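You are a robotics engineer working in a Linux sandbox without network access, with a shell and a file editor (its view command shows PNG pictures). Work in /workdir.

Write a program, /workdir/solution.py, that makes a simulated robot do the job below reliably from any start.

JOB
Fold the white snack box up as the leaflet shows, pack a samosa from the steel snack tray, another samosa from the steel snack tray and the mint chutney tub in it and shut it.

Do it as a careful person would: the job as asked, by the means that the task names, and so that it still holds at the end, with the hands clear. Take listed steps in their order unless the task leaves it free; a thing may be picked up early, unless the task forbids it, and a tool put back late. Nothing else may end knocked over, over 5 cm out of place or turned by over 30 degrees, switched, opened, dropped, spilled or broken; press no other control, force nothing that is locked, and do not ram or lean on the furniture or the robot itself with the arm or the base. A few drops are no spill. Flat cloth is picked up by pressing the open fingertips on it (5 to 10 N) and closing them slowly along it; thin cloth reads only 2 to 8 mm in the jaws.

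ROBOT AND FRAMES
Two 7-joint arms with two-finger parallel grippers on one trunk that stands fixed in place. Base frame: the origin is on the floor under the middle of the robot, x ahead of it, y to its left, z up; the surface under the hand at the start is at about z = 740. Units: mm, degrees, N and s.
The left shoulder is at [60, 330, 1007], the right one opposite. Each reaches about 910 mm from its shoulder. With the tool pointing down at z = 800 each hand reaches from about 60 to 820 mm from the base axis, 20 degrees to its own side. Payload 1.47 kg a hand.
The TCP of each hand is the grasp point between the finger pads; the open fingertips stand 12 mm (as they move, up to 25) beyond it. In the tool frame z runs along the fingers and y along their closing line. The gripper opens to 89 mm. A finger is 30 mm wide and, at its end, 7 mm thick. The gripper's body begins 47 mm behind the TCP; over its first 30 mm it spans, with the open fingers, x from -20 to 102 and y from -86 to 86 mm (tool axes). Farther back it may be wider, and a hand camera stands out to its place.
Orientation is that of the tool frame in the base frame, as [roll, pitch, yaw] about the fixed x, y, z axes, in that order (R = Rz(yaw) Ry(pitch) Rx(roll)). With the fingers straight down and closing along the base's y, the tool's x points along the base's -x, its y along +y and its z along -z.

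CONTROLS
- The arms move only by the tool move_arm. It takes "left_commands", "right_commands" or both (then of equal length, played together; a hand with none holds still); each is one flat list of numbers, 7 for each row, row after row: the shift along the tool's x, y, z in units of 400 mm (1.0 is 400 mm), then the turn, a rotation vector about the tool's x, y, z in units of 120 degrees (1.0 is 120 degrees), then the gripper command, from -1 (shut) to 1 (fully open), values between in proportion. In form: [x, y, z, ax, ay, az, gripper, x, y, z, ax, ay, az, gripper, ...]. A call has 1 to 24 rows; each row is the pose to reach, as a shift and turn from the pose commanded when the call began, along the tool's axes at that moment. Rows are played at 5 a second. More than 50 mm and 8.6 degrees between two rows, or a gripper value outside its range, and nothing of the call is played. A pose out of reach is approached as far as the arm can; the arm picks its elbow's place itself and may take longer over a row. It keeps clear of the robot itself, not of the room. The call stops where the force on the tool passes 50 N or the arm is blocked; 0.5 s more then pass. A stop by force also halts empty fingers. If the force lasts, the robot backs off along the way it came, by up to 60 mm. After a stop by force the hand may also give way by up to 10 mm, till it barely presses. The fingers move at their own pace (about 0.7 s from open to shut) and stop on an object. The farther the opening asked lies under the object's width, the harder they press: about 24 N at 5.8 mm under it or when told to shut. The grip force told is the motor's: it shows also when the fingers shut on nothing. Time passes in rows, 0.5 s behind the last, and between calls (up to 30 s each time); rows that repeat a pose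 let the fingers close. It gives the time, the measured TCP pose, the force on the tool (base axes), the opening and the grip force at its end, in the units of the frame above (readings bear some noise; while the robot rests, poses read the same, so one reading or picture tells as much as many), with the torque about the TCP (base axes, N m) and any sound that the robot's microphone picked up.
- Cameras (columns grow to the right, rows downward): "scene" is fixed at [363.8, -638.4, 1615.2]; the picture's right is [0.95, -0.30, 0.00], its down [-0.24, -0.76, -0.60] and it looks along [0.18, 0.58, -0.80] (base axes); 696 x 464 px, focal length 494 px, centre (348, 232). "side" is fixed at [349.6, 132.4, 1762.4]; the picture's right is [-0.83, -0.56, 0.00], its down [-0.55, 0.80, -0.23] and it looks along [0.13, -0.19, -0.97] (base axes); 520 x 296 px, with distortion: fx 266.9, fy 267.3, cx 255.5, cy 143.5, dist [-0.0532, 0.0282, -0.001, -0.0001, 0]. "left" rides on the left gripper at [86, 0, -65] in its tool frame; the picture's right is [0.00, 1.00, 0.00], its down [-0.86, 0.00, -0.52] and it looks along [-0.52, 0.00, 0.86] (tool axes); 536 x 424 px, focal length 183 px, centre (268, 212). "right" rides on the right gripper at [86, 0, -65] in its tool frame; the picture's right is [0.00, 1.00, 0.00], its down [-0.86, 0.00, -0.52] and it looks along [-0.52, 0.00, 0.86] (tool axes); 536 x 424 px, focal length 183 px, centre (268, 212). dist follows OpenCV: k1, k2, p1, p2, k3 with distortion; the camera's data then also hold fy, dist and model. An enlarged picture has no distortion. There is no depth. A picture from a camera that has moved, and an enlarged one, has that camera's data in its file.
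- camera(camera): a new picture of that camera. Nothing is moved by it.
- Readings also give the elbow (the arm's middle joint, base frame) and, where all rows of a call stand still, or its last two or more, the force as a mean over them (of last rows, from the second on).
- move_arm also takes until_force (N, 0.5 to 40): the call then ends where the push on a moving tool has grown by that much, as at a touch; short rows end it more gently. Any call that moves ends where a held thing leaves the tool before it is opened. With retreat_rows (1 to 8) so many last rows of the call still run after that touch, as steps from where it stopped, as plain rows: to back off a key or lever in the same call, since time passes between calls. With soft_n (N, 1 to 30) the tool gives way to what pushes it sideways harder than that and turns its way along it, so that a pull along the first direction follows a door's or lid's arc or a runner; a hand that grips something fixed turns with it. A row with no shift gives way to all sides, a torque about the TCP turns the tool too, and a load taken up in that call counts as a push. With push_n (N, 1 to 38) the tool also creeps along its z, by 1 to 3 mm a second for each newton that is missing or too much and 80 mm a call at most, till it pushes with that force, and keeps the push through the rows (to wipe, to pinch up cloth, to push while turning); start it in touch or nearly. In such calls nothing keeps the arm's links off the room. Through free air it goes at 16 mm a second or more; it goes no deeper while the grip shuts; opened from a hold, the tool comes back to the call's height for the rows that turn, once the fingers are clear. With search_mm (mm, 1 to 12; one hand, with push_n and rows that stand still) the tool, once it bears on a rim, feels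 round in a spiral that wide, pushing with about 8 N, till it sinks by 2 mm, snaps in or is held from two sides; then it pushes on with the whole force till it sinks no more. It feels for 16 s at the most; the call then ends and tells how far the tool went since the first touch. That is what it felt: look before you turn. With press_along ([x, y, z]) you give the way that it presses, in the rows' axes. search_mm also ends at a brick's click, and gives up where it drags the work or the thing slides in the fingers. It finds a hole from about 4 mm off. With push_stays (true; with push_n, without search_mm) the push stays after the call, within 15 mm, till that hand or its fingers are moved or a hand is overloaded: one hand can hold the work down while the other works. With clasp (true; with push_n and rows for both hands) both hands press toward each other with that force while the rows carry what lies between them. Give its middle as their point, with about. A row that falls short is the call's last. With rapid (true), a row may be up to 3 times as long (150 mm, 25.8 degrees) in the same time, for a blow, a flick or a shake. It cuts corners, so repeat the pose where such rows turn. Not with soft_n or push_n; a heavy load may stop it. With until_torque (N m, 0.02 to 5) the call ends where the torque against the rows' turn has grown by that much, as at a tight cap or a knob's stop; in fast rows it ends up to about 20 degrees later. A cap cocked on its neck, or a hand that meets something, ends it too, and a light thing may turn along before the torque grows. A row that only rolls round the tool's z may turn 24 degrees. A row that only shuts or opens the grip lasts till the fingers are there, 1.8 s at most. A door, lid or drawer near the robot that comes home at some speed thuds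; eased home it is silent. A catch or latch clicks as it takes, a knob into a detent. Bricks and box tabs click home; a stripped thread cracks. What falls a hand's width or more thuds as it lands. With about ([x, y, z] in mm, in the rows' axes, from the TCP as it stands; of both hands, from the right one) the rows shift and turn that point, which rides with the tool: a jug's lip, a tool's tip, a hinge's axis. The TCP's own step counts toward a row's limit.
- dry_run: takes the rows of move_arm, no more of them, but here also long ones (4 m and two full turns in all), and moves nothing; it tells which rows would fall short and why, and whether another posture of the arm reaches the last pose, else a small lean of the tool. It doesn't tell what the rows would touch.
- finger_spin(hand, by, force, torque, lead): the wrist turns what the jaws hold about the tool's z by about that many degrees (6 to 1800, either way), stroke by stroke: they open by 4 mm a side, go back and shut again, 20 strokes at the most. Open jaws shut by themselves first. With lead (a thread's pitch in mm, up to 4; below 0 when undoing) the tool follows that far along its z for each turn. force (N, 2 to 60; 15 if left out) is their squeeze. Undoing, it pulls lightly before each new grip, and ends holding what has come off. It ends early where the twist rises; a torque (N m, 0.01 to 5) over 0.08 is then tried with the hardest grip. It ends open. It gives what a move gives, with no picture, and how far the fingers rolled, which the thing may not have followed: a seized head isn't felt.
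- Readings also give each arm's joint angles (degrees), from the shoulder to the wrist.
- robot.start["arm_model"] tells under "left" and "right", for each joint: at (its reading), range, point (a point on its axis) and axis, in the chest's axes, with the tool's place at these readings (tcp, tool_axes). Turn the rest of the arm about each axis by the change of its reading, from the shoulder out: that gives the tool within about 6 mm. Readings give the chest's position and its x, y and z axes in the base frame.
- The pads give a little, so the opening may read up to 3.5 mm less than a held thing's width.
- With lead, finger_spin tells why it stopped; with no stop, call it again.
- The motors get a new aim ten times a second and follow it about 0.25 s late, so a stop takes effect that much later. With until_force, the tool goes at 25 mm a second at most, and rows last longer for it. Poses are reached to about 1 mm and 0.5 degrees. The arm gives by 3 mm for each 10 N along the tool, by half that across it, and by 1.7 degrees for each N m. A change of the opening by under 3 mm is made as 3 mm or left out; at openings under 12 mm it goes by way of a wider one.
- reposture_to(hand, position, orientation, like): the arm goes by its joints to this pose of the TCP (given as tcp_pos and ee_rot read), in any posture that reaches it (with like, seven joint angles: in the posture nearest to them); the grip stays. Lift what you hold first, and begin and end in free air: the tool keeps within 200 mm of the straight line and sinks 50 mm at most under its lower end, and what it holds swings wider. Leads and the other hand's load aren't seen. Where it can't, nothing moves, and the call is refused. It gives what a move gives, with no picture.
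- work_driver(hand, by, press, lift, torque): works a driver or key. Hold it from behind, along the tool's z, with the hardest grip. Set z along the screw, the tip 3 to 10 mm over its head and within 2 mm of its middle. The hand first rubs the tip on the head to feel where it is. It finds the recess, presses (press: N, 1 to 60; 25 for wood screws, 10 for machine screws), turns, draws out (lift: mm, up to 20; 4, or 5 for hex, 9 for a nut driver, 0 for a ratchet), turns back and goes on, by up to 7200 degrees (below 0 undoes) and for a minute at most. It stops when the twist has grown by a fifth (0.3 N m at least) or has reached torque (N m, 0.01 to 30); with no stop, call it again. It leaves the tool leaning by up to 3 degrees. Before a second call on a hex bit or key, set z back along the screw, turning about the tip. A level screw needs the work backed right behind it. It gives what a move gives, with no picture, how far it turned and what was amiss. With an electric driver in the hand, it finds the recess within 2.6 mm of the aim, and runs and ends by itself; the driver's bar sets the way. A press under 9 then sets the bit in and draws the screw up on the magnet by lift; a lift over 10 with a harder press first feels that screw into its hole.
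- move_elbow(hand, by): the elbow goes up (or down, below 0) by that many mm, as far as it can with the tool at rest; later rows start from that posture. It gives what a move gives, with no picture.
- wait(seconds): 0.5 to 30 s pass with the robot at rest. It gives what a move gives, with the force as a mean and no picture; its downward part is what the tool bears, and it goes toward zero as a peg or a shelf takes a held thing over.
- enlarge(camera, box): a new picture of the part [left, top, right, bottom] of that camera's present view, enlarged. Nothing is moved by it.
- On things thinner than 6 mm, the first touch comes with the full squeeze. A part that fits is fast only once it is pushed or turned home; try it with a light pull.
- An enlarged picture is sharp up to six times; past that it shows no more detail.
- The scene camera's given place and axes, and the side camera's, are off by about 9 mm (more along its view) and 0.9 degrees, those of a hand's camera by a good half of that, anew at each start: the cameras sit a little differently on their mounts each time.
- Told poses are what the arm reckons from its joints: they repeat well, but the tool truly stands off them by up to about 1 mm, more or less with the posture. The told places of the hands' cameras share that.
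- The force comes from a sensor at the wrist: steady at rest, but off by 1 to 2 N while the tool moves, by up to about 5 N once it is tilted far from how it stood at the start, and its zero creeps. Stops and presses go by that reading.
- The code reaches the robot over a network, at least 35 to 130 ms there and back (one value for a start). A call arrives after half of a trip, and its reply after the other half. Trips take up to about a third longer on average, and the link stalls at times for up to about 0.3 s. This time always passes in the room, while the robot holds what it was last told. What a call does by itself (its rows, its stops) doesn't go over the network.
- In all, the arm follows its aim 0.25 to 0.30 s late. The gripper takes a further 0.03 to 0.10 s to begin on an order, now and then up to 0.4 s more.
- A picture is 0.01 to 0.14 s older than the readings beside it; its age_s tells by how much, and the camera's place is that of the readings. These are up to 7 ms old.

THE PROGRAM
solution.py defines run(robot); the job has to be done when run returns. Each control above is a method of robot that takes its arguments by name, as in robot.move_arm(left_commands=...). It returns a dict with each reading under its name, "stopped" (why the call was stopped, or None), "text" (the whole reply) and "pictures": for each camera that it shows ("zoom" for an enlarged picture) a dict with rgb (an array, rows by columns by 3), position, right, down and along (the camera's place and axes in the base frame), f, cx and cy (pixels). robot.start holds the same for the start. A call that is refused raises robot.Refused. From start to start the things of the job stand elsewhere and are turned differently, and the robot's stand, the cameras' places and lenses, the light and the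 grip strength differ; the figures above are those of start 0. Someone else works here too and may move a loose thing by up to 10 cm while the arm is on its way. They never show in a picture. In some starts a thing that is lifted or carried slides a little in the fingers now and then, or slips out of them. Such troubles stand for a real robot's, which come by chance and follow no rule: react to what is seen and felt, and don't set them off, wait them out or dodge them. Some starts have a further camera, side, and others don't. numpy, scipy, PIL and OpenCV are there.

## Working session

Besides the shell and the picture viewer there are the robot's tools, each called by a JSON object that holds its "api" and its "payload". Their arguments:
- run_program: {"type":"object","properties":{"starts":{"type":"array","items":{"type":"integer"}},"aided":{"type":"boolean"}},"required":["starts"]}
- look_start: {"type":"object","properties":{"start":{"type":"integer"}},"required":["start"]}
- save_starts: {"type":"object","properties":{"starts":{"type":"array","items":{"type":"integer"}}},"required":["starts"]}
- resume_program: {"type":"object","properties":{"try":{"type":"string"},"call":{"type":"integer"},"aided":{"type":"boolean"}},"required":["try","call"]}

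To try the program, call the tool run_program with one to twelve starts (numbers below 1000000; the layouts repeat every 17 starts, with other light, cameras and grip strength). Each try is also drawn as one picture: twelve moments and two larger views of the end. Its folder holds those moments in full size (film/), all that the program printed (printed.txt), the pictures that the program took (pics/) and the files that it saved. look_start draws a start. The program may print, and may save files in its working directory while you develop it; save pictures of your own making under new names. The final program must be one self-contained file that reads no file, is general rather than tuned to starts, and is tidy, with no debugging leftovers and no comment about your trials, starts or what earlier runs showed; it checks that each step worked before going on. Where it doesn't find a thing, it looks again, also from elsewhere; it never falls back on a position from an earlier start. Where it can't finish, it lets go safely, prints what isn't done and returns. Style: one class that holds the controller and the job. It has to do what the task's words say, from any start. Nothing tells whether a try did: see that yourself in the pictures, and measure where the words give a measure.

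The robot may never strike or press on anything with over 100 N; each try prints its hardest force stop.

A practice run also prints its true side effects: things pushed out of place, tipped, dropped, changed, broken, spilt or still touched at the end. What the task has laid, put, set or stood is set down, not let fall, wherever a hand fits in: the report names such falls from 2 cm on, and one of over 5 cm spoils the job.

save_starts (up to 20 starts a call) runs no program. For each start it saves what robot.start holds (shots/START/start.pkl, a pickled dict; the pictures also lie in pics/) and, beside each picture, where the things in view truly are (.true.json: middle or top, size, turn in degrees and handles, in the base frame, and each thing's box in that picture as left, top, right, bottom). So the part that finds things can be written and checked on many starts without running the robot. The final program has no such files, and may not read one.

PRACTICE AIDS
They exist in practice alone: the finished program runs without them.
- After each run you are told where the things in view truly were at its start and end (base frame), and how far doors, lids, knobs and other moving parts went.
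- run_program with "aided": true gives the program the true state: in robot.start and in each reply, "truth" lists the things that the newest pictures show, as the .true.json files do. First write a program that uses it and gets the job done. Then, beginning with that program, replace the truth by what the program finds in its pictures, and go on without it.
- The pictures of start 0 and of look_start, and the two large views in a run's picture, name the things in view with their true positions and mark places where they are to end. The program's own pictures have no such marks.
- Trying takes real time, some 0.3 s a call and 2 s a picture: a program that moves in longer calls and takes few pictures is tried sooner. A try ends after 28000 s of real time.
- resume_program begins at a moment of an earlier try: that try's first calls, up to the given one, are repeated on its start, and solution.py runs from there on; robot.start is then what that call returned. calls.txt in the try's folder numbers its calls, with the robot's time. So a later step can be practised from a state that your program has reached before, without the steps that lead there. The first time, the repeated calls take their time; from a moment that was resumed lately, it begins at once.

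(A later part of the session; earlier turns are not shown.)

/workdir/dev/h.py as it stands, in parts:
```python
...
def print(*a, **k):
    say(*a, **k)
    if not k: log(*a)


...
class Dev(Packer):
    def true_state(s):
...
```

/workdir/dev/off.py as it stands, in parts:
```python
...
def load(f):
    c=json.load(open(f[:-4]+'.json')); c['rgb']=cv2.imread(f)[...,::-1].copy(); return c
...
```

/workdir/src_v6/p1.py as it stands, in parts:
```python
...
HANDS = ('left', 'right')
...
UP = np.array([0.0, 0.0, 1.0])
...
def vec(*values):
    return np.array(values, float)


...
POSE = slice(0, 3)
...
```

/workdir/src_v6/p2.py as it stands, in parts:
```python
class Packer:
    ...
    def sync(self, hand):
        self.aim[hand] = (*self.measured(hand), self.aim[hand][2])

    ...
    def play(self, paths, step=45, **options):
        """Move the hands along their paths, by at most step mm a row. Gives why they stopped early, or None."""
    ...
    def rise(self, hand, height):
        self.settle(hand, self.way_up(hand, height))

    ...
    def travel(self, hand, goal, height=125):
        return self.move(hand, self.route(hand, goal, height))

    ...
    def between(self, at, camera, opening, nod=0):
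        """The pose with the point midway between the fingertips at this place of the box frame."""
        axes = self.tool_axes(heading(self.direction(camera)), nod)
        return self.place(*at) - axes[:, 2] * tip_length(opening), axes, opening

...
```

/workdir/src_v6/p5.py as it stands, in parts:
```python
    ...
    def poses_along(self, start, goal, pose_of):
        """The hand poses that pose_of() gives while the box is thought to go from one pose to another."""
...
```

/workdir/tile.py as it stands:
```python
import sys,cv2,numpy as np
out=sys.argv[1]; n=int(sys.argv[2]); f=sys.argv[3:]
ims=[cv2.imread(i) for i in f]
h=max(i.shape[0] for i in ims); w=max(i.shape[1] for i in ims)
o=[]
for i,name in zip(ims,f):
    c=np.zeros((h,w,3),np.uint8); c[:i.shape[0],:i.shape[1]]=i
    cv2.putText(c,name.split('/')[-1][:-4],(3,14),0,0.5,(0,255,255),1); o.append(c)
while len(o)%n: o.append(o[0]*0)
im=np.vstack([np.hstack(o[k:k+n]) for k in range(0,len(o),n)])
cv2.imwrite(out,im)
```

```bash
cd /workdir; cat dev/mk3.py; ls dev; ls runs | grep 171; python3 tile.py v/a.png 2 runs/112_start303/film/01_39s.png runs/112_start303/film/02_63s.png runs/112_start303/pics/027_left.png runs/112_start303/pics/042_left.png
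```

```text
"""python3 dev/mk3.py [cheat] [stop=STAGE] [from=TRY:STAGE] [extra=file]"""
import sys,glob,pickle,zlib,base64,re,ast,numpy as np
src=''.join(open(f).read() for f in sorted(glob.glob('/workdir/src/p[1-9].py')))+open('/workdir/dev/h.py').read()
for a in sys.argv[1:]:
    k,_,v=a.partition('=')
    if k=='cheat': src+='\nCHEAT=True\n'
    if k=='stop': src+=f'\nSTOP={v.replace("_"," ")!r}\n'
    if k=='extra': src+='\n'+open('/workdir/dev/'+v).read()
    if k=='from':
        t,st,*at=v.split(':'); d=f'/workdir/runs/{t}'
        ck=pickle.load(open(f'{d}/ck_{st}.pkl','rb'))
        for key in list(ck):
            if key in('do','survey'): del ck[key]
        ck['reading']={k:v for k,v in ck['reading'].items() if k not in('pictures','truth')}
        for key in('to_edge','to_things','to_tray'): ck[key]=ck[key].round(1).astype(np.float32)
        st=st.replace('_',' '); n=int(re.search(f'== {st} call (\\d+)',open(d+'/log.txt').read()).group(1))
        st=(at or [st])[0].replace('_',' '); src+=f'\nCHECKPOINT=({st!r},{n},{base64.b64encode(zlib.compress(pickle.dumps(ck))).decode()!r})\n'
        print('resume',t,'call',n)
ast.parse(src); open('/workdir/solution.py','w').write(src)
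arm.json
body.py
clr.py
e1.py
e10.py
e11.py
e12.py
e13.py
e14.py
e15.py
e16.py
e17.py
e18.py
e19.py
e2.py
e20.py
e21.py
e22.py
e23.py
e24.py
e25.py
e26.py
e27.py
e28.py
e3.py
e4.py
e5.py
e6.py
e7.py
e8.py
e9.py
ed.py
ev.py
extreme.py
final_v1.py
final_v2.py
final_v3.py
final_v4.py
fk.py
g1.py
g2.py
h.py
lib0.py
lib1.py
lk.sh
mk.sh
mk2.sh
mk3.py
off.py
ortho.py
outl.py
pk.py
plan.py
q1.py
q2.py
q3.py
q4.py
q5.py
q6.py
r225.py
reg.py
reg2.py
rep.py
s1.py
s2.py
s3.py
s4.py
summ.py
sw.py
t1.py
t2.py
t225.py
t3.py
t4.py
t5.py
t6.py
t7.py
t8.py
topv.py
tr.sh
x1.py
x2.py
x3.py
x4.py
x5.py
103_start171
104_start171
```

View /workdir/v/a.png

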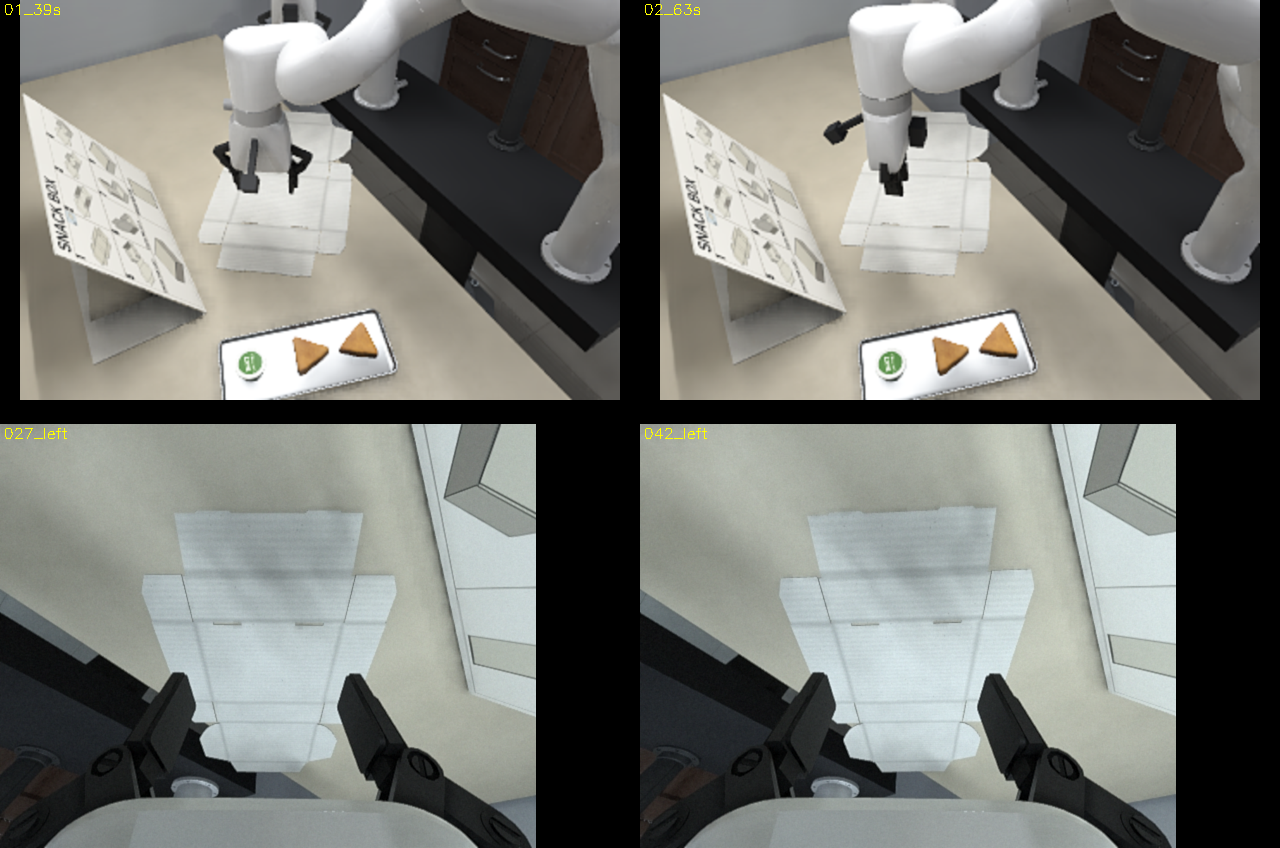

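```bash
cd /workdir; cat > solution.py <<'E'
def run(robot):
    print(robot.start['text'])
    for c in ('scene','side','right','left'):
        try: robot.camera(camera=c)
        except Exception as e: print(e)
E
grep -n -B6 -A6 "passed its limit" runs/103_start171/log.txt | cut -c1-330 | head -60
```

```text
1-== sides call 17 t 28 ||  @440,-240,180
2-  #21 41s 1.00 [ 0.   0.1 -0.3]
3-  move by [0. 0. 8.] [ 18.  18.   0.  -8.  83. -51. -51. -51. -19.  46.]
4:sides: stopped in row 4 (right hand): the force on the tool passed its limit at 50 N (the readings are from after the stop); the commanded pose is now the measured one; trying again
5-  #32 68s 1.00 [-0.2  0.  -0.5]
6-  move by [0. 0. 8.] [ 19.  19.   1.  -9.  83. -52. -52. -52. -19.  43.]
7-  #42 93s 1.00 [ 0.2  0.8 -0.6]
8-  move by [-8.  8.  0.] [ 10.  10.   6. -15.  91. -42. -42. -42. -11.  50.]
9-  #53 120s 0.99 [-0.   0.7 -0.3]
10-  #59 134s 0.99 [ 0.5 -0.1 -0.4] NS:0(+0) NBE:0(+0) NFE:0(+0)
```

{"api": "resume_program", "payload": {"try": "112_start303", "call": 25, "aided": true}}

```text
start 303: the program ran to its end; ended at 54 s after 4 calls; force stops 1, the hardest at 50 N; side effects: snack box front is still touched; snack box lid is still touched; picture: runs/113_start303/film.png
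truly, at the start (base frame, mm): white snack box middle [480.0, -107.0, 741.0], turned 143.0 degrees; samosa middle [617.0, 245.0, 754.0], turned -50.0 degrees; white snack box inside top [479.0, -108.0, 742.0], turned 143.0 degrees; samosa middle [535.0, 267.0, 754.0], turned -100.0 degrees; mint chutney tub middle [699.0, 213.0, 756.0], turned -108.0 degrees; steel snack tray middle [613.0, 241.0, 746.0], turned -108.0 degrees; white snack box right front ear middle [446.0, 53.0, 741.0], turned to -0.0 degrees (shut 90.0, open 0.0); white snack box back wall middle [415.0, -192.0, 741.0], turned to -0.0 degrees (shut 90.0, open 0.0); white snack box right back ear middle [317.0, -117.0, 741.0], turned to 0.0 degrees (shut 90.0, open 0.0); white snack box right side middle [381.0, -32.0, 741.0], turned to 0.0 degrees (shut 90.0, open 0.0); white snack box left back ear middle [514.0, -266.0, 741.0], turned to 0.0 degrees (shut 90.0, open 0.0); white snack box left side middle [579.0, -182.0, 741.0], turned to -0.0 degrees (shut 90.0, open 0.0); white snack box inner wall middle [582.0, 27.0, 741.0], turned to -0.0 degrees (shut 90.0, open 0.0); white snack box lid middle [352.0, -275.0, 741.0], turned to -0.0 degrees (shut 90.0, open 0.0); white snack box front wall middle [545.0, -21.0, 741.0], turned to -0.0 degrees (shut 90.0, open 0.0); white snack box wall top middle [564.0, 3.0, 741.0], turned to -0.0 degrees (shut 90.0, open 0.0)
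truly, at the end (base frame, mm): white snack box middle [480.0, -106.0, 741.0], turned 145.0 degrees; samosa middle [617.0, 245.0, 754.0], turned -50.0 degrees; white snack box inside top [479.0, -107.0, 742.0], turned 145.0 degrees; samosa middle [535.0, 267.0, 754.0], turned -100.0 degrees; mint chutney tub middle [699.0, 213.0, 756.0], turned -108.0 degrees; white snack box wall top middle [560.0, 6.0, 741.0], turned to 0.5 degrees (shut 90.0, open 0.0); white snack box lid middle [358.0, -279.0, 741.0], turned to 0.0 degrees (shut 90.0, open 0.0); white snack box front wall middle [542.0, -18.0, 741.0], turned to -0.0 degrees (shut 90.0, open 0.0); white snack box inner wall middle [577.0, 31.0, 741.0], turned to -0.0 degrees (shut 90.0, open 0.0); white snack box back wall middle [418.0, -194.0, 741.0], turned to -0.0 degrees (shut 90.0, open 0.0); white snack box right lid wing middle [262.0, -216.0, 741.0], turned to 0.2 degrees (shut 90.0, open 0.0); white snack box left front ear middle [642.0, -91.0, 741.0], turned to 0.0 degrees (shut 90.0, open 0.0); white snack box lid flap middle [300.0, -361.0, 741.0], turned to 0.1 degrees (shut 90.0, open 0.0); white snack box left lid wing middle [449.0, -349.0, 741.0], turned to 0.2 degrees (shut 90.0, open 0.0); white snack box right front ear middle [440.0, 52.0, 741.0], turned to 0.0 degrees (shut 90.0, open 0.0); white snack box right back ear middle [317.0, -122.0, 741.0], turned to 0.0 degrees (shut 90.0, open 0.0)
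truly, parts that move: white snack box right front ear turns from 90 (shut) to 0 (open) degrees: -0 at the start, -0 to -0 on the way, 0 at the end; white snack box back wall turns from 90 (shut) to 0 (open) degrees: -0 at the start, -0 to -0 on the way, -0 at the end; white snack box right back ear turns from 90 (shut) to 0 (open) degrees: 0 at the start, 0 to 0 on the way, 0 at the end; white snack box right side turns from 90 (shut) to 0 (open) degrees: 0 at the start, 0 to 0 on the way, 0 at the end; white snack box left back ear turns from 90 (shut) to 0 (open) degrees: 0 at the start, 0 to 0 on the way, 0 at the end; white snack box left side turns from 90 (shut) to 0 (open) degrees: -0 at the start, -0 to -0 on the way, -0 at the end; white snack box inner wall turns from 90 (shut) to 0 (open) degrees: -0 at the start, -0 to -0 on the way, -0 at the end; white snack box lid turns from 90 (shut) to 0 (open) degrees: -0 at the start, -0 to -0 on the way, 0 at the end
time: 53.7
left_tcp_pos: [566.2, -7.8, 767.3]
left_ee_rot: [180.0, -0.4, -39.5]
left_force: [0.2, 0.1, 0.2]
left_torque: [0.0, 0.04, 0.0]
left_grip_width: 0.0
left_grip_force: 21.0
left_joint angles: [34.1, 40.7, -0.4, 93.3, 0.4, 45.7, -6.0]
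left_elbow: [250.9, 201.1, 1195.0]
right_tcp_pos: [353.6, -258.8, 766.1]
right_ee_rot: [180.0, 0.0, -39.5]
right_force: [-0.3, -0.2, 1.2]
right_torque: [-0.04, -0.01, 0.0]
right_grip_width: 0.0
right_grip_force: 22.2
right_joint angles: [15.4, -4.7, -1.9, 163.2, -0.5, 21.5, 53.5]
right_elbow: [87.8, -324.3, 1303.1]
left joints allow a turn about the tool's z of: [200.0, -210.0]
right joints allow a turn about the tool's z of: [120.0, -230.0]
chest position: [-0.3, -0.1, 1007.1]
chest axes: [[1.0, 0.0001, 0.0002], [-0.0001, 1.0, -0.0001], [-0.0002, 0.0001, 1.0]]
stops so far: 1, the hardest at 50 N
stopped in row 4 (right hand): the force on the tool passed its limit at 50 N (the readings are from after the stop); the commanded pose is now the measured one
```

{"api": "resume_program", "payload": {"try": "112_start303", "call": 24, "aided": true}}

```text
start 303: the program ran to its end; ended at 53 s after 4 calls; force stops 0; side effects: snack box front is still touched; snack box roll is still touched; snack box lid is still touched; picture: runs/114_start303/film.png
truly, at the start (base frame, mm): white snack box middle [480.0, -107.0, 741.0], turned 143.0 degrees; samosa middle [617.0, 245.0, 754.0], turned -50.0 degrees; white snack box inside top [479.0, -108.0, 742.0], turned 143.0 degrees; samosa middle [535.0, 267.0, 754.0], turned -100.0 degrees; mint chutney tub middle [699.0, 213.0, 756.0], turned -108.0 degrees; steel snack tray middle [613.0, 241.0, 746.0], turned -108.0 degrees; white snack box right front ear middle [446.0, 53.0, 741.0], turned to -0.0 degrees (shut 90.0, open 0.0); white snack box back wall middle [415.0, -192.0, 741.0], turned to -0.0 degrees (shut 90.0, open 0.0); white snack box right back ear middle [317.0, -117.0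, 741.0], turned to 0.0 degrees (shut 90.0, open 0.0); white snack box right side middle [381.0, -32.0, 741.0], turned to 0.0 degrees (shut 90.0, open 0.0); white snack box left back ear middle [514.0, -266.0, 741.0], turned to 0.0 degrees (shut 90.0, open 0.0); white snack box left side middle [579.0, -182.0, 741.0], turned to -0.0 degrees (shut 90.0, open 0.0); white snack box inner wall middle [582.0, 27.0, 741.0], turned to -0.0 degrees (shut 90.0, open 0.0); white snack box lid middle [352.0, -275.0, 741.0], turned to -0.0 degrees (shut 90.0, open 0.0); white snack box front wall middle [545.0, -21.0, 741.0], turned to -0.0 degrees (shut 90.0, open 0.0); white snack box wall top middle [564.0, 3.0, 741.0], turned to -0.0 degrees (shut 90.0, open 0.0)
truly, at the end (base frame, mm): white snack box middle [481.0, -107.0, 741.0], turned 143.0 degrees; samosa middle [617.0, 245.0, 754.0], turned -50.0 degrees; white snack box inside top [480.0, -108.0, 742.0], turned 143.0 degrees; samosa middle [535.0, 267.0, 754.0], turned -100.0 degrees; mint chutney tub middle [699.0, 213.0, 756.0], turned -108.0 degrees; white snack box wall top middle [565.0, 3.0, 741.0], turned to 0.3 degrees (shut 90.0, open 0.0); white snack box lid middle [352.0, -275.0, 741.0], turned to 0.0 degrees (shut 90.0, open 0.0); white snack box front wall middle [546.0, -21.0, 741.0], turned to -0.0 degrees (shut 90.0, open 0.0); white snack box inner wall middle [583.0, 27.0, 741.0], turned to -0.0 degrees (shut 90.0, open 0.0); white snack box back wall middle [415.0, -192.0, 741.0], turned to -0.0 degrees (shut 90.0, open 0.0); white snack box right lid wing middle [259.0, -209.0, 741.0], turned to 0.1 degrees (shut 90.0, open 0.0); white snack box left front ear middle [644.0, -97.0, 741.0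], turned to 0.0 degrees (shut 90.0, open 0.0); white snack box lid flap middle [291.0, -354.0, 741.0], turned to 0.0 degrees (shut 90.0, open 0.0); white snack box left lid wing middle [441.0, -348.0, 741.0], turned to 0.0 degrees (shut 90.0, open 0.0); white snack box right back ear middle [318.0, -116.0, 741.0], turned to 0.0 degrees (shut 90.0, open 0.0); white snack box right front ear middle [447.0, 53.0, 741.0], turned to 0.0 degrees (shut 90.0, open 0.0)
truly, parts that move: white snack box right front ear turns from 90 (shut) to 0 (open) degrees: -0 at the start, -0 to -0 on the way, 0 at the end; white snack box back wall turns from 90 (shut) to 0 (open) degrees: -0 at the start, -0 to -0 on the way, -0 at the end; white snack box right back ear turns from 90 (shut) to 0 (open) degrees: 0 at the start, 0 to 0 on the way, 0 at the end; white snack box right side turns from 90 (shut) to 0 (open) degrees: 0 at the start, 0 to 0 on the way, 0 at the end; white snack box left back ear turns from 90 (shut) to 0 (open) degrees: 0 at the start, 0 to 0 on the way, 0 at the end; white snack box left side turns from 90 (shut) to 0 (open) degrees: -0 at the start, -0 to -0 on the way, -0 at the end; white snack box inner wall turns from 90 (shut) to 0 (open) degrees: -0 at the start, -0 to -0 on the way, -0 at the end; white snack box lid turns from 90 (shut) to 0 (open) degrees: -0 at the start, -0 to -0 on the way, 0 at the end
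time: 52.3
left_tcp_pos: [571.9, -12.2, 766.9]
left_ee_rot: [-179.6, -0.2, -43.3]
left_force: [-3.1, 2.3, 8.9]
left_mean force: [-2.35, 1.8, 7.0]
left_torque: [0.08, 0.11, -0.01]
left_grip_width: 0.0
left_grip_force: 22.1
left_joint angles: [33.8, 42.1, 0.0, 90.8, -0.5, 46.9, -9.1]
left_elbow: [255.0, 199.0, 1188.8]
right_tcp_pos: [345.5, -252.5, 766.1]
right_ee_rot: [-179.8, 0.0, -43.8]
right_force: [-2.8, -1.0, 8.7]
right_mean force: [-2.51, -0.97, 8.23]
right_torque: [-0.04, 0.08, -0.02]
right_grip_width: 0.0
right_grip_force: 22.4
right_joint angles: [16.0, -5.7, -0.8, 164.5, 0.1, 21.1, 58.8]
right_elbow: [82.0, -324.0, 1304.0]
left joints allow a turn about the tool's z of: [190.0, -210.0]
right joints allow a turn about the tool's z of: [120.0, -240.0]
chest position: [-0.5, -0.1, 1007.1]
chest axes: [[1.0, 0.0, 0.0004], [0.0, 1.0, -0.0001], [-0.0004, 0.0001, 1.0]]
```

```bash
cd /workdir; cat dev/h.py; ls runs/103_start171; sed -n 20,28p runs/103_start171/calls.txt; python3 -c "
import json;d=json.load(open('dev/arm.json'));print(d.keys() if hasattr(d,'keys') else d)
print(json.dumps(d['right'])[:900])"
```

```text
# ---------------------------------------------------------------- development harness
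import pickle, sys, base64, zlib, traceback
np.set_printoptions(precision=1, suppress=True, linewidth=200)
CHEAT = False
STOP = None
CHECKPOINT = None
VERBOSE = ()
SHORT = {n: {'lid': 'lid', 'flap': 'flap', 'wall top': 'top', 'inner wall': 'inn', 'front wall': 'front', 'back wall': 'back'}.get(n) or ''.join(w[0] for w in n.split()).upper() for n in NAMES}

LOG = open('log.txt', 'w')
say = print
def log(*a): say(*a, file=LOG, flush=True)
def print(*a, **k):
    say(*a, **k)
    if not k: log(*a)


class Spy:
    def __init__(s, robot):
        s.r, s.start, s.Refused, s.n, s.truth, s.things, s.pics = robot, robot.start, robot.Refused, 0, {}, [], 0
        s.take(robot.start); s.log = open('trace.txt', 'w'); s.owner = None; s.joints = []

    def take(s, r):
        if r.get('truth'):
            s.things = r['truth']
        for t in r.get('truth') or []:
            s.truth[t['name'].replace('white snack box ', '')] = t

    def __getattr__(s, name):
        def call(**k):
            s.n += 1
            r = getattr(s.r, name)(**k); s.take(r)
            chain = '>'.join(f.name for f in traceback.extract_stack()[:-1] if f.name in dir(Packer) and f.name not in ('run', 'do', 'play', 'move'))
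            b = s.owner
            line = f'{s.n} {r.get("time", 0):.0f}s {chain} {name}'
            if 'left_tcp_pos' in r and name != 'camera' and b is not None:
                for h in HANDS:
                    if h + '_commands' in k or k.get('hand') == h or name == 'wait' or np.linalg.norm(r[h + '_force']) > 6:
                        R = Rotation.from_euler('xyz', r[h + '_ee_rot'], degrees=True).as_matrix()
                        line += f' | {h[0]} {b.in_box(np.array(r[h + "_tcp_pos"]) + R[:, 2] * tip_length(r[h + "_grip_width"]))} F{np.array(r[h + "_force"]) @ b.frame()[1]} w{r[h + "_grip_width"]:.1f}/{r[h + "_grip_force"]:.0f} j{np.array(r[h + "_joint angles"])[[2, 6]].round()}'
                line += ' ' + b.told()
            odd = [l for l in r['text'].splitlines() if not re.match(r'time|left_|right_|chest|stops so far|(left|right) joints allow|stopped in|truth', l)] if name != 'camera' else []
            if 'left_tcp_pos' in r and b is not None:
                s.joints.append((s.n, chain, r['left_joint angles'], r['right_joint angles'], odd, b.state[POSE].copy(), r['left_grip_width'], r['right_grip_width']))
                pickle.dump(s.joints, open('joints.pkl', 'wb'))
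            for l in odd:
                if 'leant' in l: say('LEAN', s.n, chain, l)
            line += ''.join(' !! ' + l[:200] for l in odd) + (' STOP ' + r['stopped'] if r.get('stopped') else '')
            print(line, file=s.log, flush=True)
            return r
        return call


class Dev(Packer):
    def true_state(s):
        T = s.robot.truth
        if 'white snack box' not in T: return None
        st = s.state.copy(); b = T['white snack box']
        st[POSE] = *b['centre'][:2], st[2] + wrap(b['yaw'] - st[2])
        for n in NAMES[1:]:
            a, c = ('right', 'left') if s.handedness > 0 else ('left', 'right')
            k = n.replace('near', a).replace('far', c).replace('flap', 'lid flap').replace('wing', 'lid wing')
            if k in T: st[CREASE[n]] = T[k]['now']
        tilt = b.get('tilt') or 0
        if tilt > 6:
            st[CREASE['floor']] = tilt; st[CREASE['back wall']] -= tilt
            st[:2] -= way(st[2] + 90)[:2] * 79.6 * (1 - cos(tilt))
        else:
            st[CREASE['floor']] = 0
        return st

    def told(s):
        t = s.true_state()
        return '' if t is None else '|| ' + ' '.join(f'{SHORT[n]}:{t[CREASE[n]]:.0f}' for n in NAMES if abs(t[CREASE[n]]) > .9) + ' @%.0f,%.0f,%.0f' % tuple(t[POSE])

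    def photograph(s, hand):
        reply = s.note(s.robot.camera(camera=hand))
        v = s.prepare(hand, reply['pictures'][hand])
        s.robot.pics += 1; v.number = s.robot.n
        pickle.dump(dict(hand=hand, picture=reply['pictures'][hand], tcp=s.measured(hand), tcps={h: s.measured(h) for h in HANDS}, state=s.state.copy(), truth=s.true_state(), things=s.robot.things,
                         handedness=s.handedness, carrying=s.carrying, tint=s.tint), open(f'v{s.robot.n:04d}.pkl', 'wb'))
        return v

    def locate(s, view, creases=()):
        ok = super().locate(view, creases); t = s.true_state()
        d = pickle.load(open(f'v{view.number:04d}.pkl', 'rb')); d['creases'] = creases; d['result'] = s.state.copy(); pickle.dump(d, open(f'v{view.number:04d}.pkl', 'wb'))
        if t is None:
            log(f'  #{view.number} {s.reading["time"]:.0f}s', ok, s.state[POSE], *[f'{SHORT[n]}:{s.angle(n):.0f}' for n in creases]); return ok
        e = s.state - t
        log(f'  #{view.number} {s.reading["time"]:.0f}s', f'{ok:.2f}' if ok else 'FAILED', e[POSE], *[f'{SHORT[n]}:{t[CREASE[n]]:.0f}({e[CREASE[n]]:+.0f})' for n in NAMES if n in creases or abs(e[CREASE[n]]) > 4])
        if CHEAT:
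            if not ok or abs(e[POSE]).max() > 2.5: s.state[POSE] = t[POSE]
            s.state[3:] = t[3:]
            return True
        return ok

    def better_pose(s, stage):
        g = super().better_pose(stage)
        if g is not None: log('  move by', g - s.state[POSE], np.array([s.margin(g[None], n)[0] for n in NEEDS]).round())
        return g

    def do(s, stage):
        keep = {k: v for k, v in vars(s).items() if k not in ('robot', 'do', 'survey')}
        pickle.dump(keep, open(f'ck_{stage.replace(" ", "_")}.pkl', 'wb'))
        log(f'== {stage} call {s.robot.n} t {s.reading["time"]:.0f}', s.told())
        if stage == STOP: raise SystemExit
        super().do(stage)

    def run(s):
        super().run()
        print('END', s.reading['time'], s.told())


def run(robot):
    spy = Spy(robot)
    if CHECKPOINT:
        stage, n, blob = CHECKPOINT
        b = Dev.__new__(Dev); vars(b).update(pickle.loads(zlib.decompress(base64.b64decode(blob)))); b.robot = spy; spy.n = n; b.arms_met = getattr(b, 'arms_met', False)
        b.survey = lambda: None
        do = b.do; order = list(NEEDS)
        b.do = lambda st: do(st) if order.index(st) >= order.index(stage) else None
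    else:
        b = Dev(spy)
    spy.owner = b
    try:
        b.run()
    except SystemExit:
        pass
calls.txt
ck_back_ears.pkl
ck_back_wall.pkl
ck_far_wing.pkl
ck_flap.pkl
ck_front_ears.pkl
ck_front_wall.pkl
ck_lid.pkl
ck_near_wing.pkl
ck_packing.pkl
ck_sides.pkl
film
film.png
joints.pkl
log.txt
pics
printed.txt
solution.py
trace.txt
v0007.pkl
v0008.pkl
v0010.pkl
v0011.pkl
v0013.pkl
v0014.pkl
v0016.pkl
v0017.pkl
v0021.pkl
v0032.pkl
v0042.pkl
v0053.pkl
v0059.pkl
v0074.pkl
v0076.pkl
v0106.pkl
v0108.pkl
v0116.pkl
v0118.pkl
v0126.pkl
v0131.pkl
v0137.pkl
v0145.pkl
v0147.pkl
v0155.pkl
v0160.pkl
v0171.pkl
v0177.pkl
v0193.pkl
v0217.pkl
v0222.pkl
v0236.pkl
v0239.pkl
v0248.pkl
v0254.pkl
v0256.pkl
v0271.pkl
v0273.pkl
v0289.pkl
v0291.pkl
v0306.pkl
v0314.pkl
v0317.pkl
v0320.pkl
v0322.pkl
v0324.pkl
v0343.pkl
v0347.pkl
v0349.pkl
v0351.pkl
v0376.pkl
v0380.pkl
v0382.pkl
v0384.pkl
v0391.pkl
v0395.pkl
v0398.pkl
v0400.pkl
v0423.pkl
20 40.9 s move_arm
21 41.0 s camera
22 47.2 s move_arm
23 51.6 s move_arm
24 53.4 s move_arm
25 54.6 s move_arm
26 55.6 s move_arm
27 57.3 s move_arm
28 58.3 s move_arm
dict_keys(['left', 'right'])
{"at": [-58.26, 36.19, 89.62, 106.86, -37.57, 76.3, -138.29], "range": [[-175.0, 175.0], [-116.0, 118.0], [-175.0, 175.0], [-3.0, 181.0], [-175.0, 175.0], [-95.0, 178.0], [-175.0, 175.0]], "point": [[60.0, -330.0, 0.0], [60.0, -330.0, 0.0], [151.0, -477.1, 236.5], [195.8, -449.7, 236.3], [486.8, -254.4, 214.6], [486.8, -254.4, 214.6], [543.7, -204.2, 117.5]], "axis": [[0.0, 0.0, 1.0], [0.8504, 0.5261, 0.0], [0.3106, -0.5021, 0.8071], [-0.419, 0.6899, 0.5904], [0.7264, 0.6448, -0.2379], [-0.6643, 0.7475, -0.0024], [0.0008, -0.0025, -1.0]], "slides": [false, false, false, false, false, false, false], "tcp": [543.8, -204.6, -32.3], "tool_axes": [[-1.0, 0.0015, -0.0008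], [0.0015, 1.0, -0.0025], [0.0008, -0.0025, -1.0]]}
```

```bash
cd /workdir; grep -E "^2[2-5] " runs/103_start171/trace.txt | cut -c1-330; grep -E "^3[3-6] " runs/103_start171/trace.txt | cut -c1-300; python3 - <<'E'
import pickle,glob,numpy as np,re
J=pickle.load(open('runs/103_start171/joints.pkl','rb'))
for j in J:
    if j[0] in(24,25,35,36): print(j[0],j[2],j[3])
# all drags: forces at the end of drag
n=0
for f in sorted(glob.glob('runs/1[01]*/trace.txt')):
    L=[l for l in open(f) if re.match(r'\d+ \d+s \S*drag move_arm',l)]
    n+=len(L)
print(n)
E
grep -h "passed its limit" runs/0[5-9]*/trace.txt runs/1*/trace.txt | cut -c1-160 | head -20; grep -l "passed its limit" runs/*/printed.txt | tail -20
```

```text
22 47s get_ready>drag>travel move_arm | l [  -2.7 -130.4    4.3] F[-0.2 -0.4 -0.1] w0.0/23 j[-2. 47.] ||  @440,-240,180
23 52s get_ready>drag>travel move_arm | r [  3.2 199.3   4.9] F[-0.1  0.3  0.3] w0.0/22 j[-17. -19.] ||  @440,-240,180
24 53s get_ready>drag move_arm | l [  -3.7 -129.7    1.9] F[ 2.3 -3.2  9.6] w0.0/22 j[-2. 47.] | r [  2.4 199.9   1.7] F[2.4 0.1 8.7] w0.0/22 j[-17. -19.] ||  @441,-241,180
25 55s get_ready>drag move_arm | l [  -3.6 -130.8    2.2] F[ 0.3 -0.3  0. ] w0.0/23 j[-2. 48.] | r [ -0.4 200.1   2.4] F[0.3 0.2 0.5] w0.0/22 j[-17. -21.] ||  @440,-241,181 STOP stopped in row 4 (right hand): the force on the tool passed its limit at 50 N (the readings are from after the stop); the commanded pose is now the meas
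33 74s get_ready>drag>travel move_arm | l [  -2.2 -130.4    4.7] F[-0.2 -0.1  0.2] w0.0/20 j[-0. 48.] ||  @440,-241,181
34 78s get_ready>drag>travel move_arm | r [  4.5 199.1   4.9] F[-0.2  0.2 -0.1] w0.0/20 j[-14. -20.] ||  @440,-241,181
35 80s get_ready>drag move_arm | l [  -2.8 -129.8    2. ] F[ 3.  -3.5  9.3] w0.0/22 j[-0. 48.] | r [  3.5 199.8   1.8] F[ 2.  -0.7  8.5] w0.0/22 j[-14. -20.] ||  @440,-241,181
36 82s get_ready>drag move_arm | l [  17.4 -127.7    2.1] F[-3.6 -0.7  7.3] w0.0/22 j[-2. 60.] | r [-32.2 198.    1.8] F[4.5 0.7 9.4] w0.0/22 j[-12. -29.] ||  @440,-243,187
24 [50.3, 36.8, -1.5, 100.1, 0.9, 42.9, 47.1] [1.5, 9.5, -16.9, 145.4, 6.4, 25.3, -19.3]
25 [50.2, 36.6, -1.6, 100.5, 1.4, 42.7, 48.0] [1.3, 9.9, -16.6, 144.6, 6.5, 26.1, -20.8]
35 [49.5, 36.8, -0.4, 100.2, 0.1, 43.1, 48.2] [-1.5, 9.6, -14.2, 145.1, 5.8, 25.4, -20.1]
36 [53.0, 34.7, -2.4, 103.9, 1.8, 41.2, 59.9] [-2.6, 14.4, -11.6, 137.7, 5.8, 28.3, -28.9]
134
129 309s fold_front>raise_front>pry>travel move_arm | l [  -4.6 -209.    32.4] F[ 1.2 -1.7  4. ] w16.0/0 j[-26. 132.] || NS:89 NBE:90 NFE:89 FS:90 FBE:91 FFE:90
146 342s fold_front>raise_front>pry move_arm | l [   1.9 -212.     9.2] F[ 2.3 -2.1  4.6] w15.6/0 j[-26. 133.] || NS:89 NBE:90 NFE:89 FS:90 FBE:91 FFE:90 @513,-
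395 833s shut>press move_arm | r [ -2.8 -36.1   2.3] F[-0.2  0.3 -0.4] w15.8/0 j[  7. 105.] || front:90 top:90 inn:89 back:60 lid:48 flap:85 NS:90 NW:94 NBE:89 
269 592s get_ready>press move_arm | l [ -2.  169.5   7.3] F[ 1.  -0.3  2.1] w46.1/0 j[-15. 132.] || F:27 front:90 top:88 inn:91 flap:1 NS:89 NBE:89 NFE:90 FS:91
25 55s get_ready>drag move_arm | l [  -3.6 -130.8    2.2] F[ 0.3 -0.3  0. ] w0.0/23 j[-2. 48.] | r [ -0.4 200.1   2.4] F[0.3 0.2 0.5] w0.0/22 j[-17. -21.] ||  @
runs/010_start6/printed.txt
runs/018_start16/printed.txt
runs/022_start8/printed.txt
runs/031_start8/printed.txt
runs/054_start8/printed.txt
runs/061_start8/printed.txt
runs/064_start8/printed.txt
runs/070_start9/printed.txt
runs/073_start36/printed.txt
runs/092_start141/printed.txt
runs/103_start171/printed.txt
runs/112_start303/printed.txt
runs/113_start303/printed.txt
```

```bash
cd /workdir; cat > dev/x6.py <<'E'
def drag_test(s, stage):
    rng = np.random.default_rng(int(s.state[0] * 100) % 1000)
    s.state[POSE] = s.true_state()[POSE]
    home = s.state[POSE].copy()
    variants = [(0, 10), (0, 25), (30, 25), (0, 5)]
    count = {v: [0, 0] for v in variants}
    first = True
    for i in range(140):
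        opening, step = v = variants[i % 4] if i < 1000 else None
        s.state[POSE] = here = s.true_state()[POSE].copy()
        for _ in range(50):
            goal = home + rng.uniform(-1, 1, 3) * (12, 12, 5)
            if np.linalg.norm((goal - here) * (1, 1, 3)) > 20: break
        shift = goal - here
        ends = np.array([here - 0.15 * shift, here + 1.2 * shift])
        grips = {s.hands['front']: ((0, -130, 2), 180, opening), s.hands['lid']: ((0, 200, 2), 180, opening)}
        paths = {hand: s.poses_along(*ends, lambda: s.between(*grip)) for hand, grip in grips.items()}
        try:
            if first:
                for hand, path in paths.items():
                    s.travel(hand, (path[0][0] + 3 * UP, *path[0][1:]))
                first = False
            else:
                s.play({h: [(s.aim[h][0] + 10 * UP, None, None), (p[0][0] + 10 * UP, *p[0][1:]), (None, None, None)] for h, p in paths.items()})
                for h in paths: s.sync(h)
                s.play({h: [(p[0][0] + 3 * UP, *p[0][1:])] for h, p in paths.items()})
            s.play({hand: [(None, None, None)] * 6 for hand in paths}, push_n=9)
            n = {5: 5, 10: 5, 25: 2}[step]
            paths = {hand: [(vec(*p[:2], s.aim[hand][0][2]), r, w) for p, r, w in (path if n == 5 else [path[0], path[2], path[4]] if np.linalg.norm(path[4][0] - path[0][0]) > 1e9 else [path[0], path[4]])] for hand, path in paths.items()}
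            count[v][0] += 1
            s.play(paths, step, push_n=9)
        except Trouble as t:
            count[v][1] += 1
            print(i, v, shift, str(t)[:80])
    print(count)
    for h in HANDS: s.rise(h, 125)
    raise SystemExit
Dev.do = drag_test
E
python3 dev/mk3.py extra=x6.py
```

```text
(no output)
```

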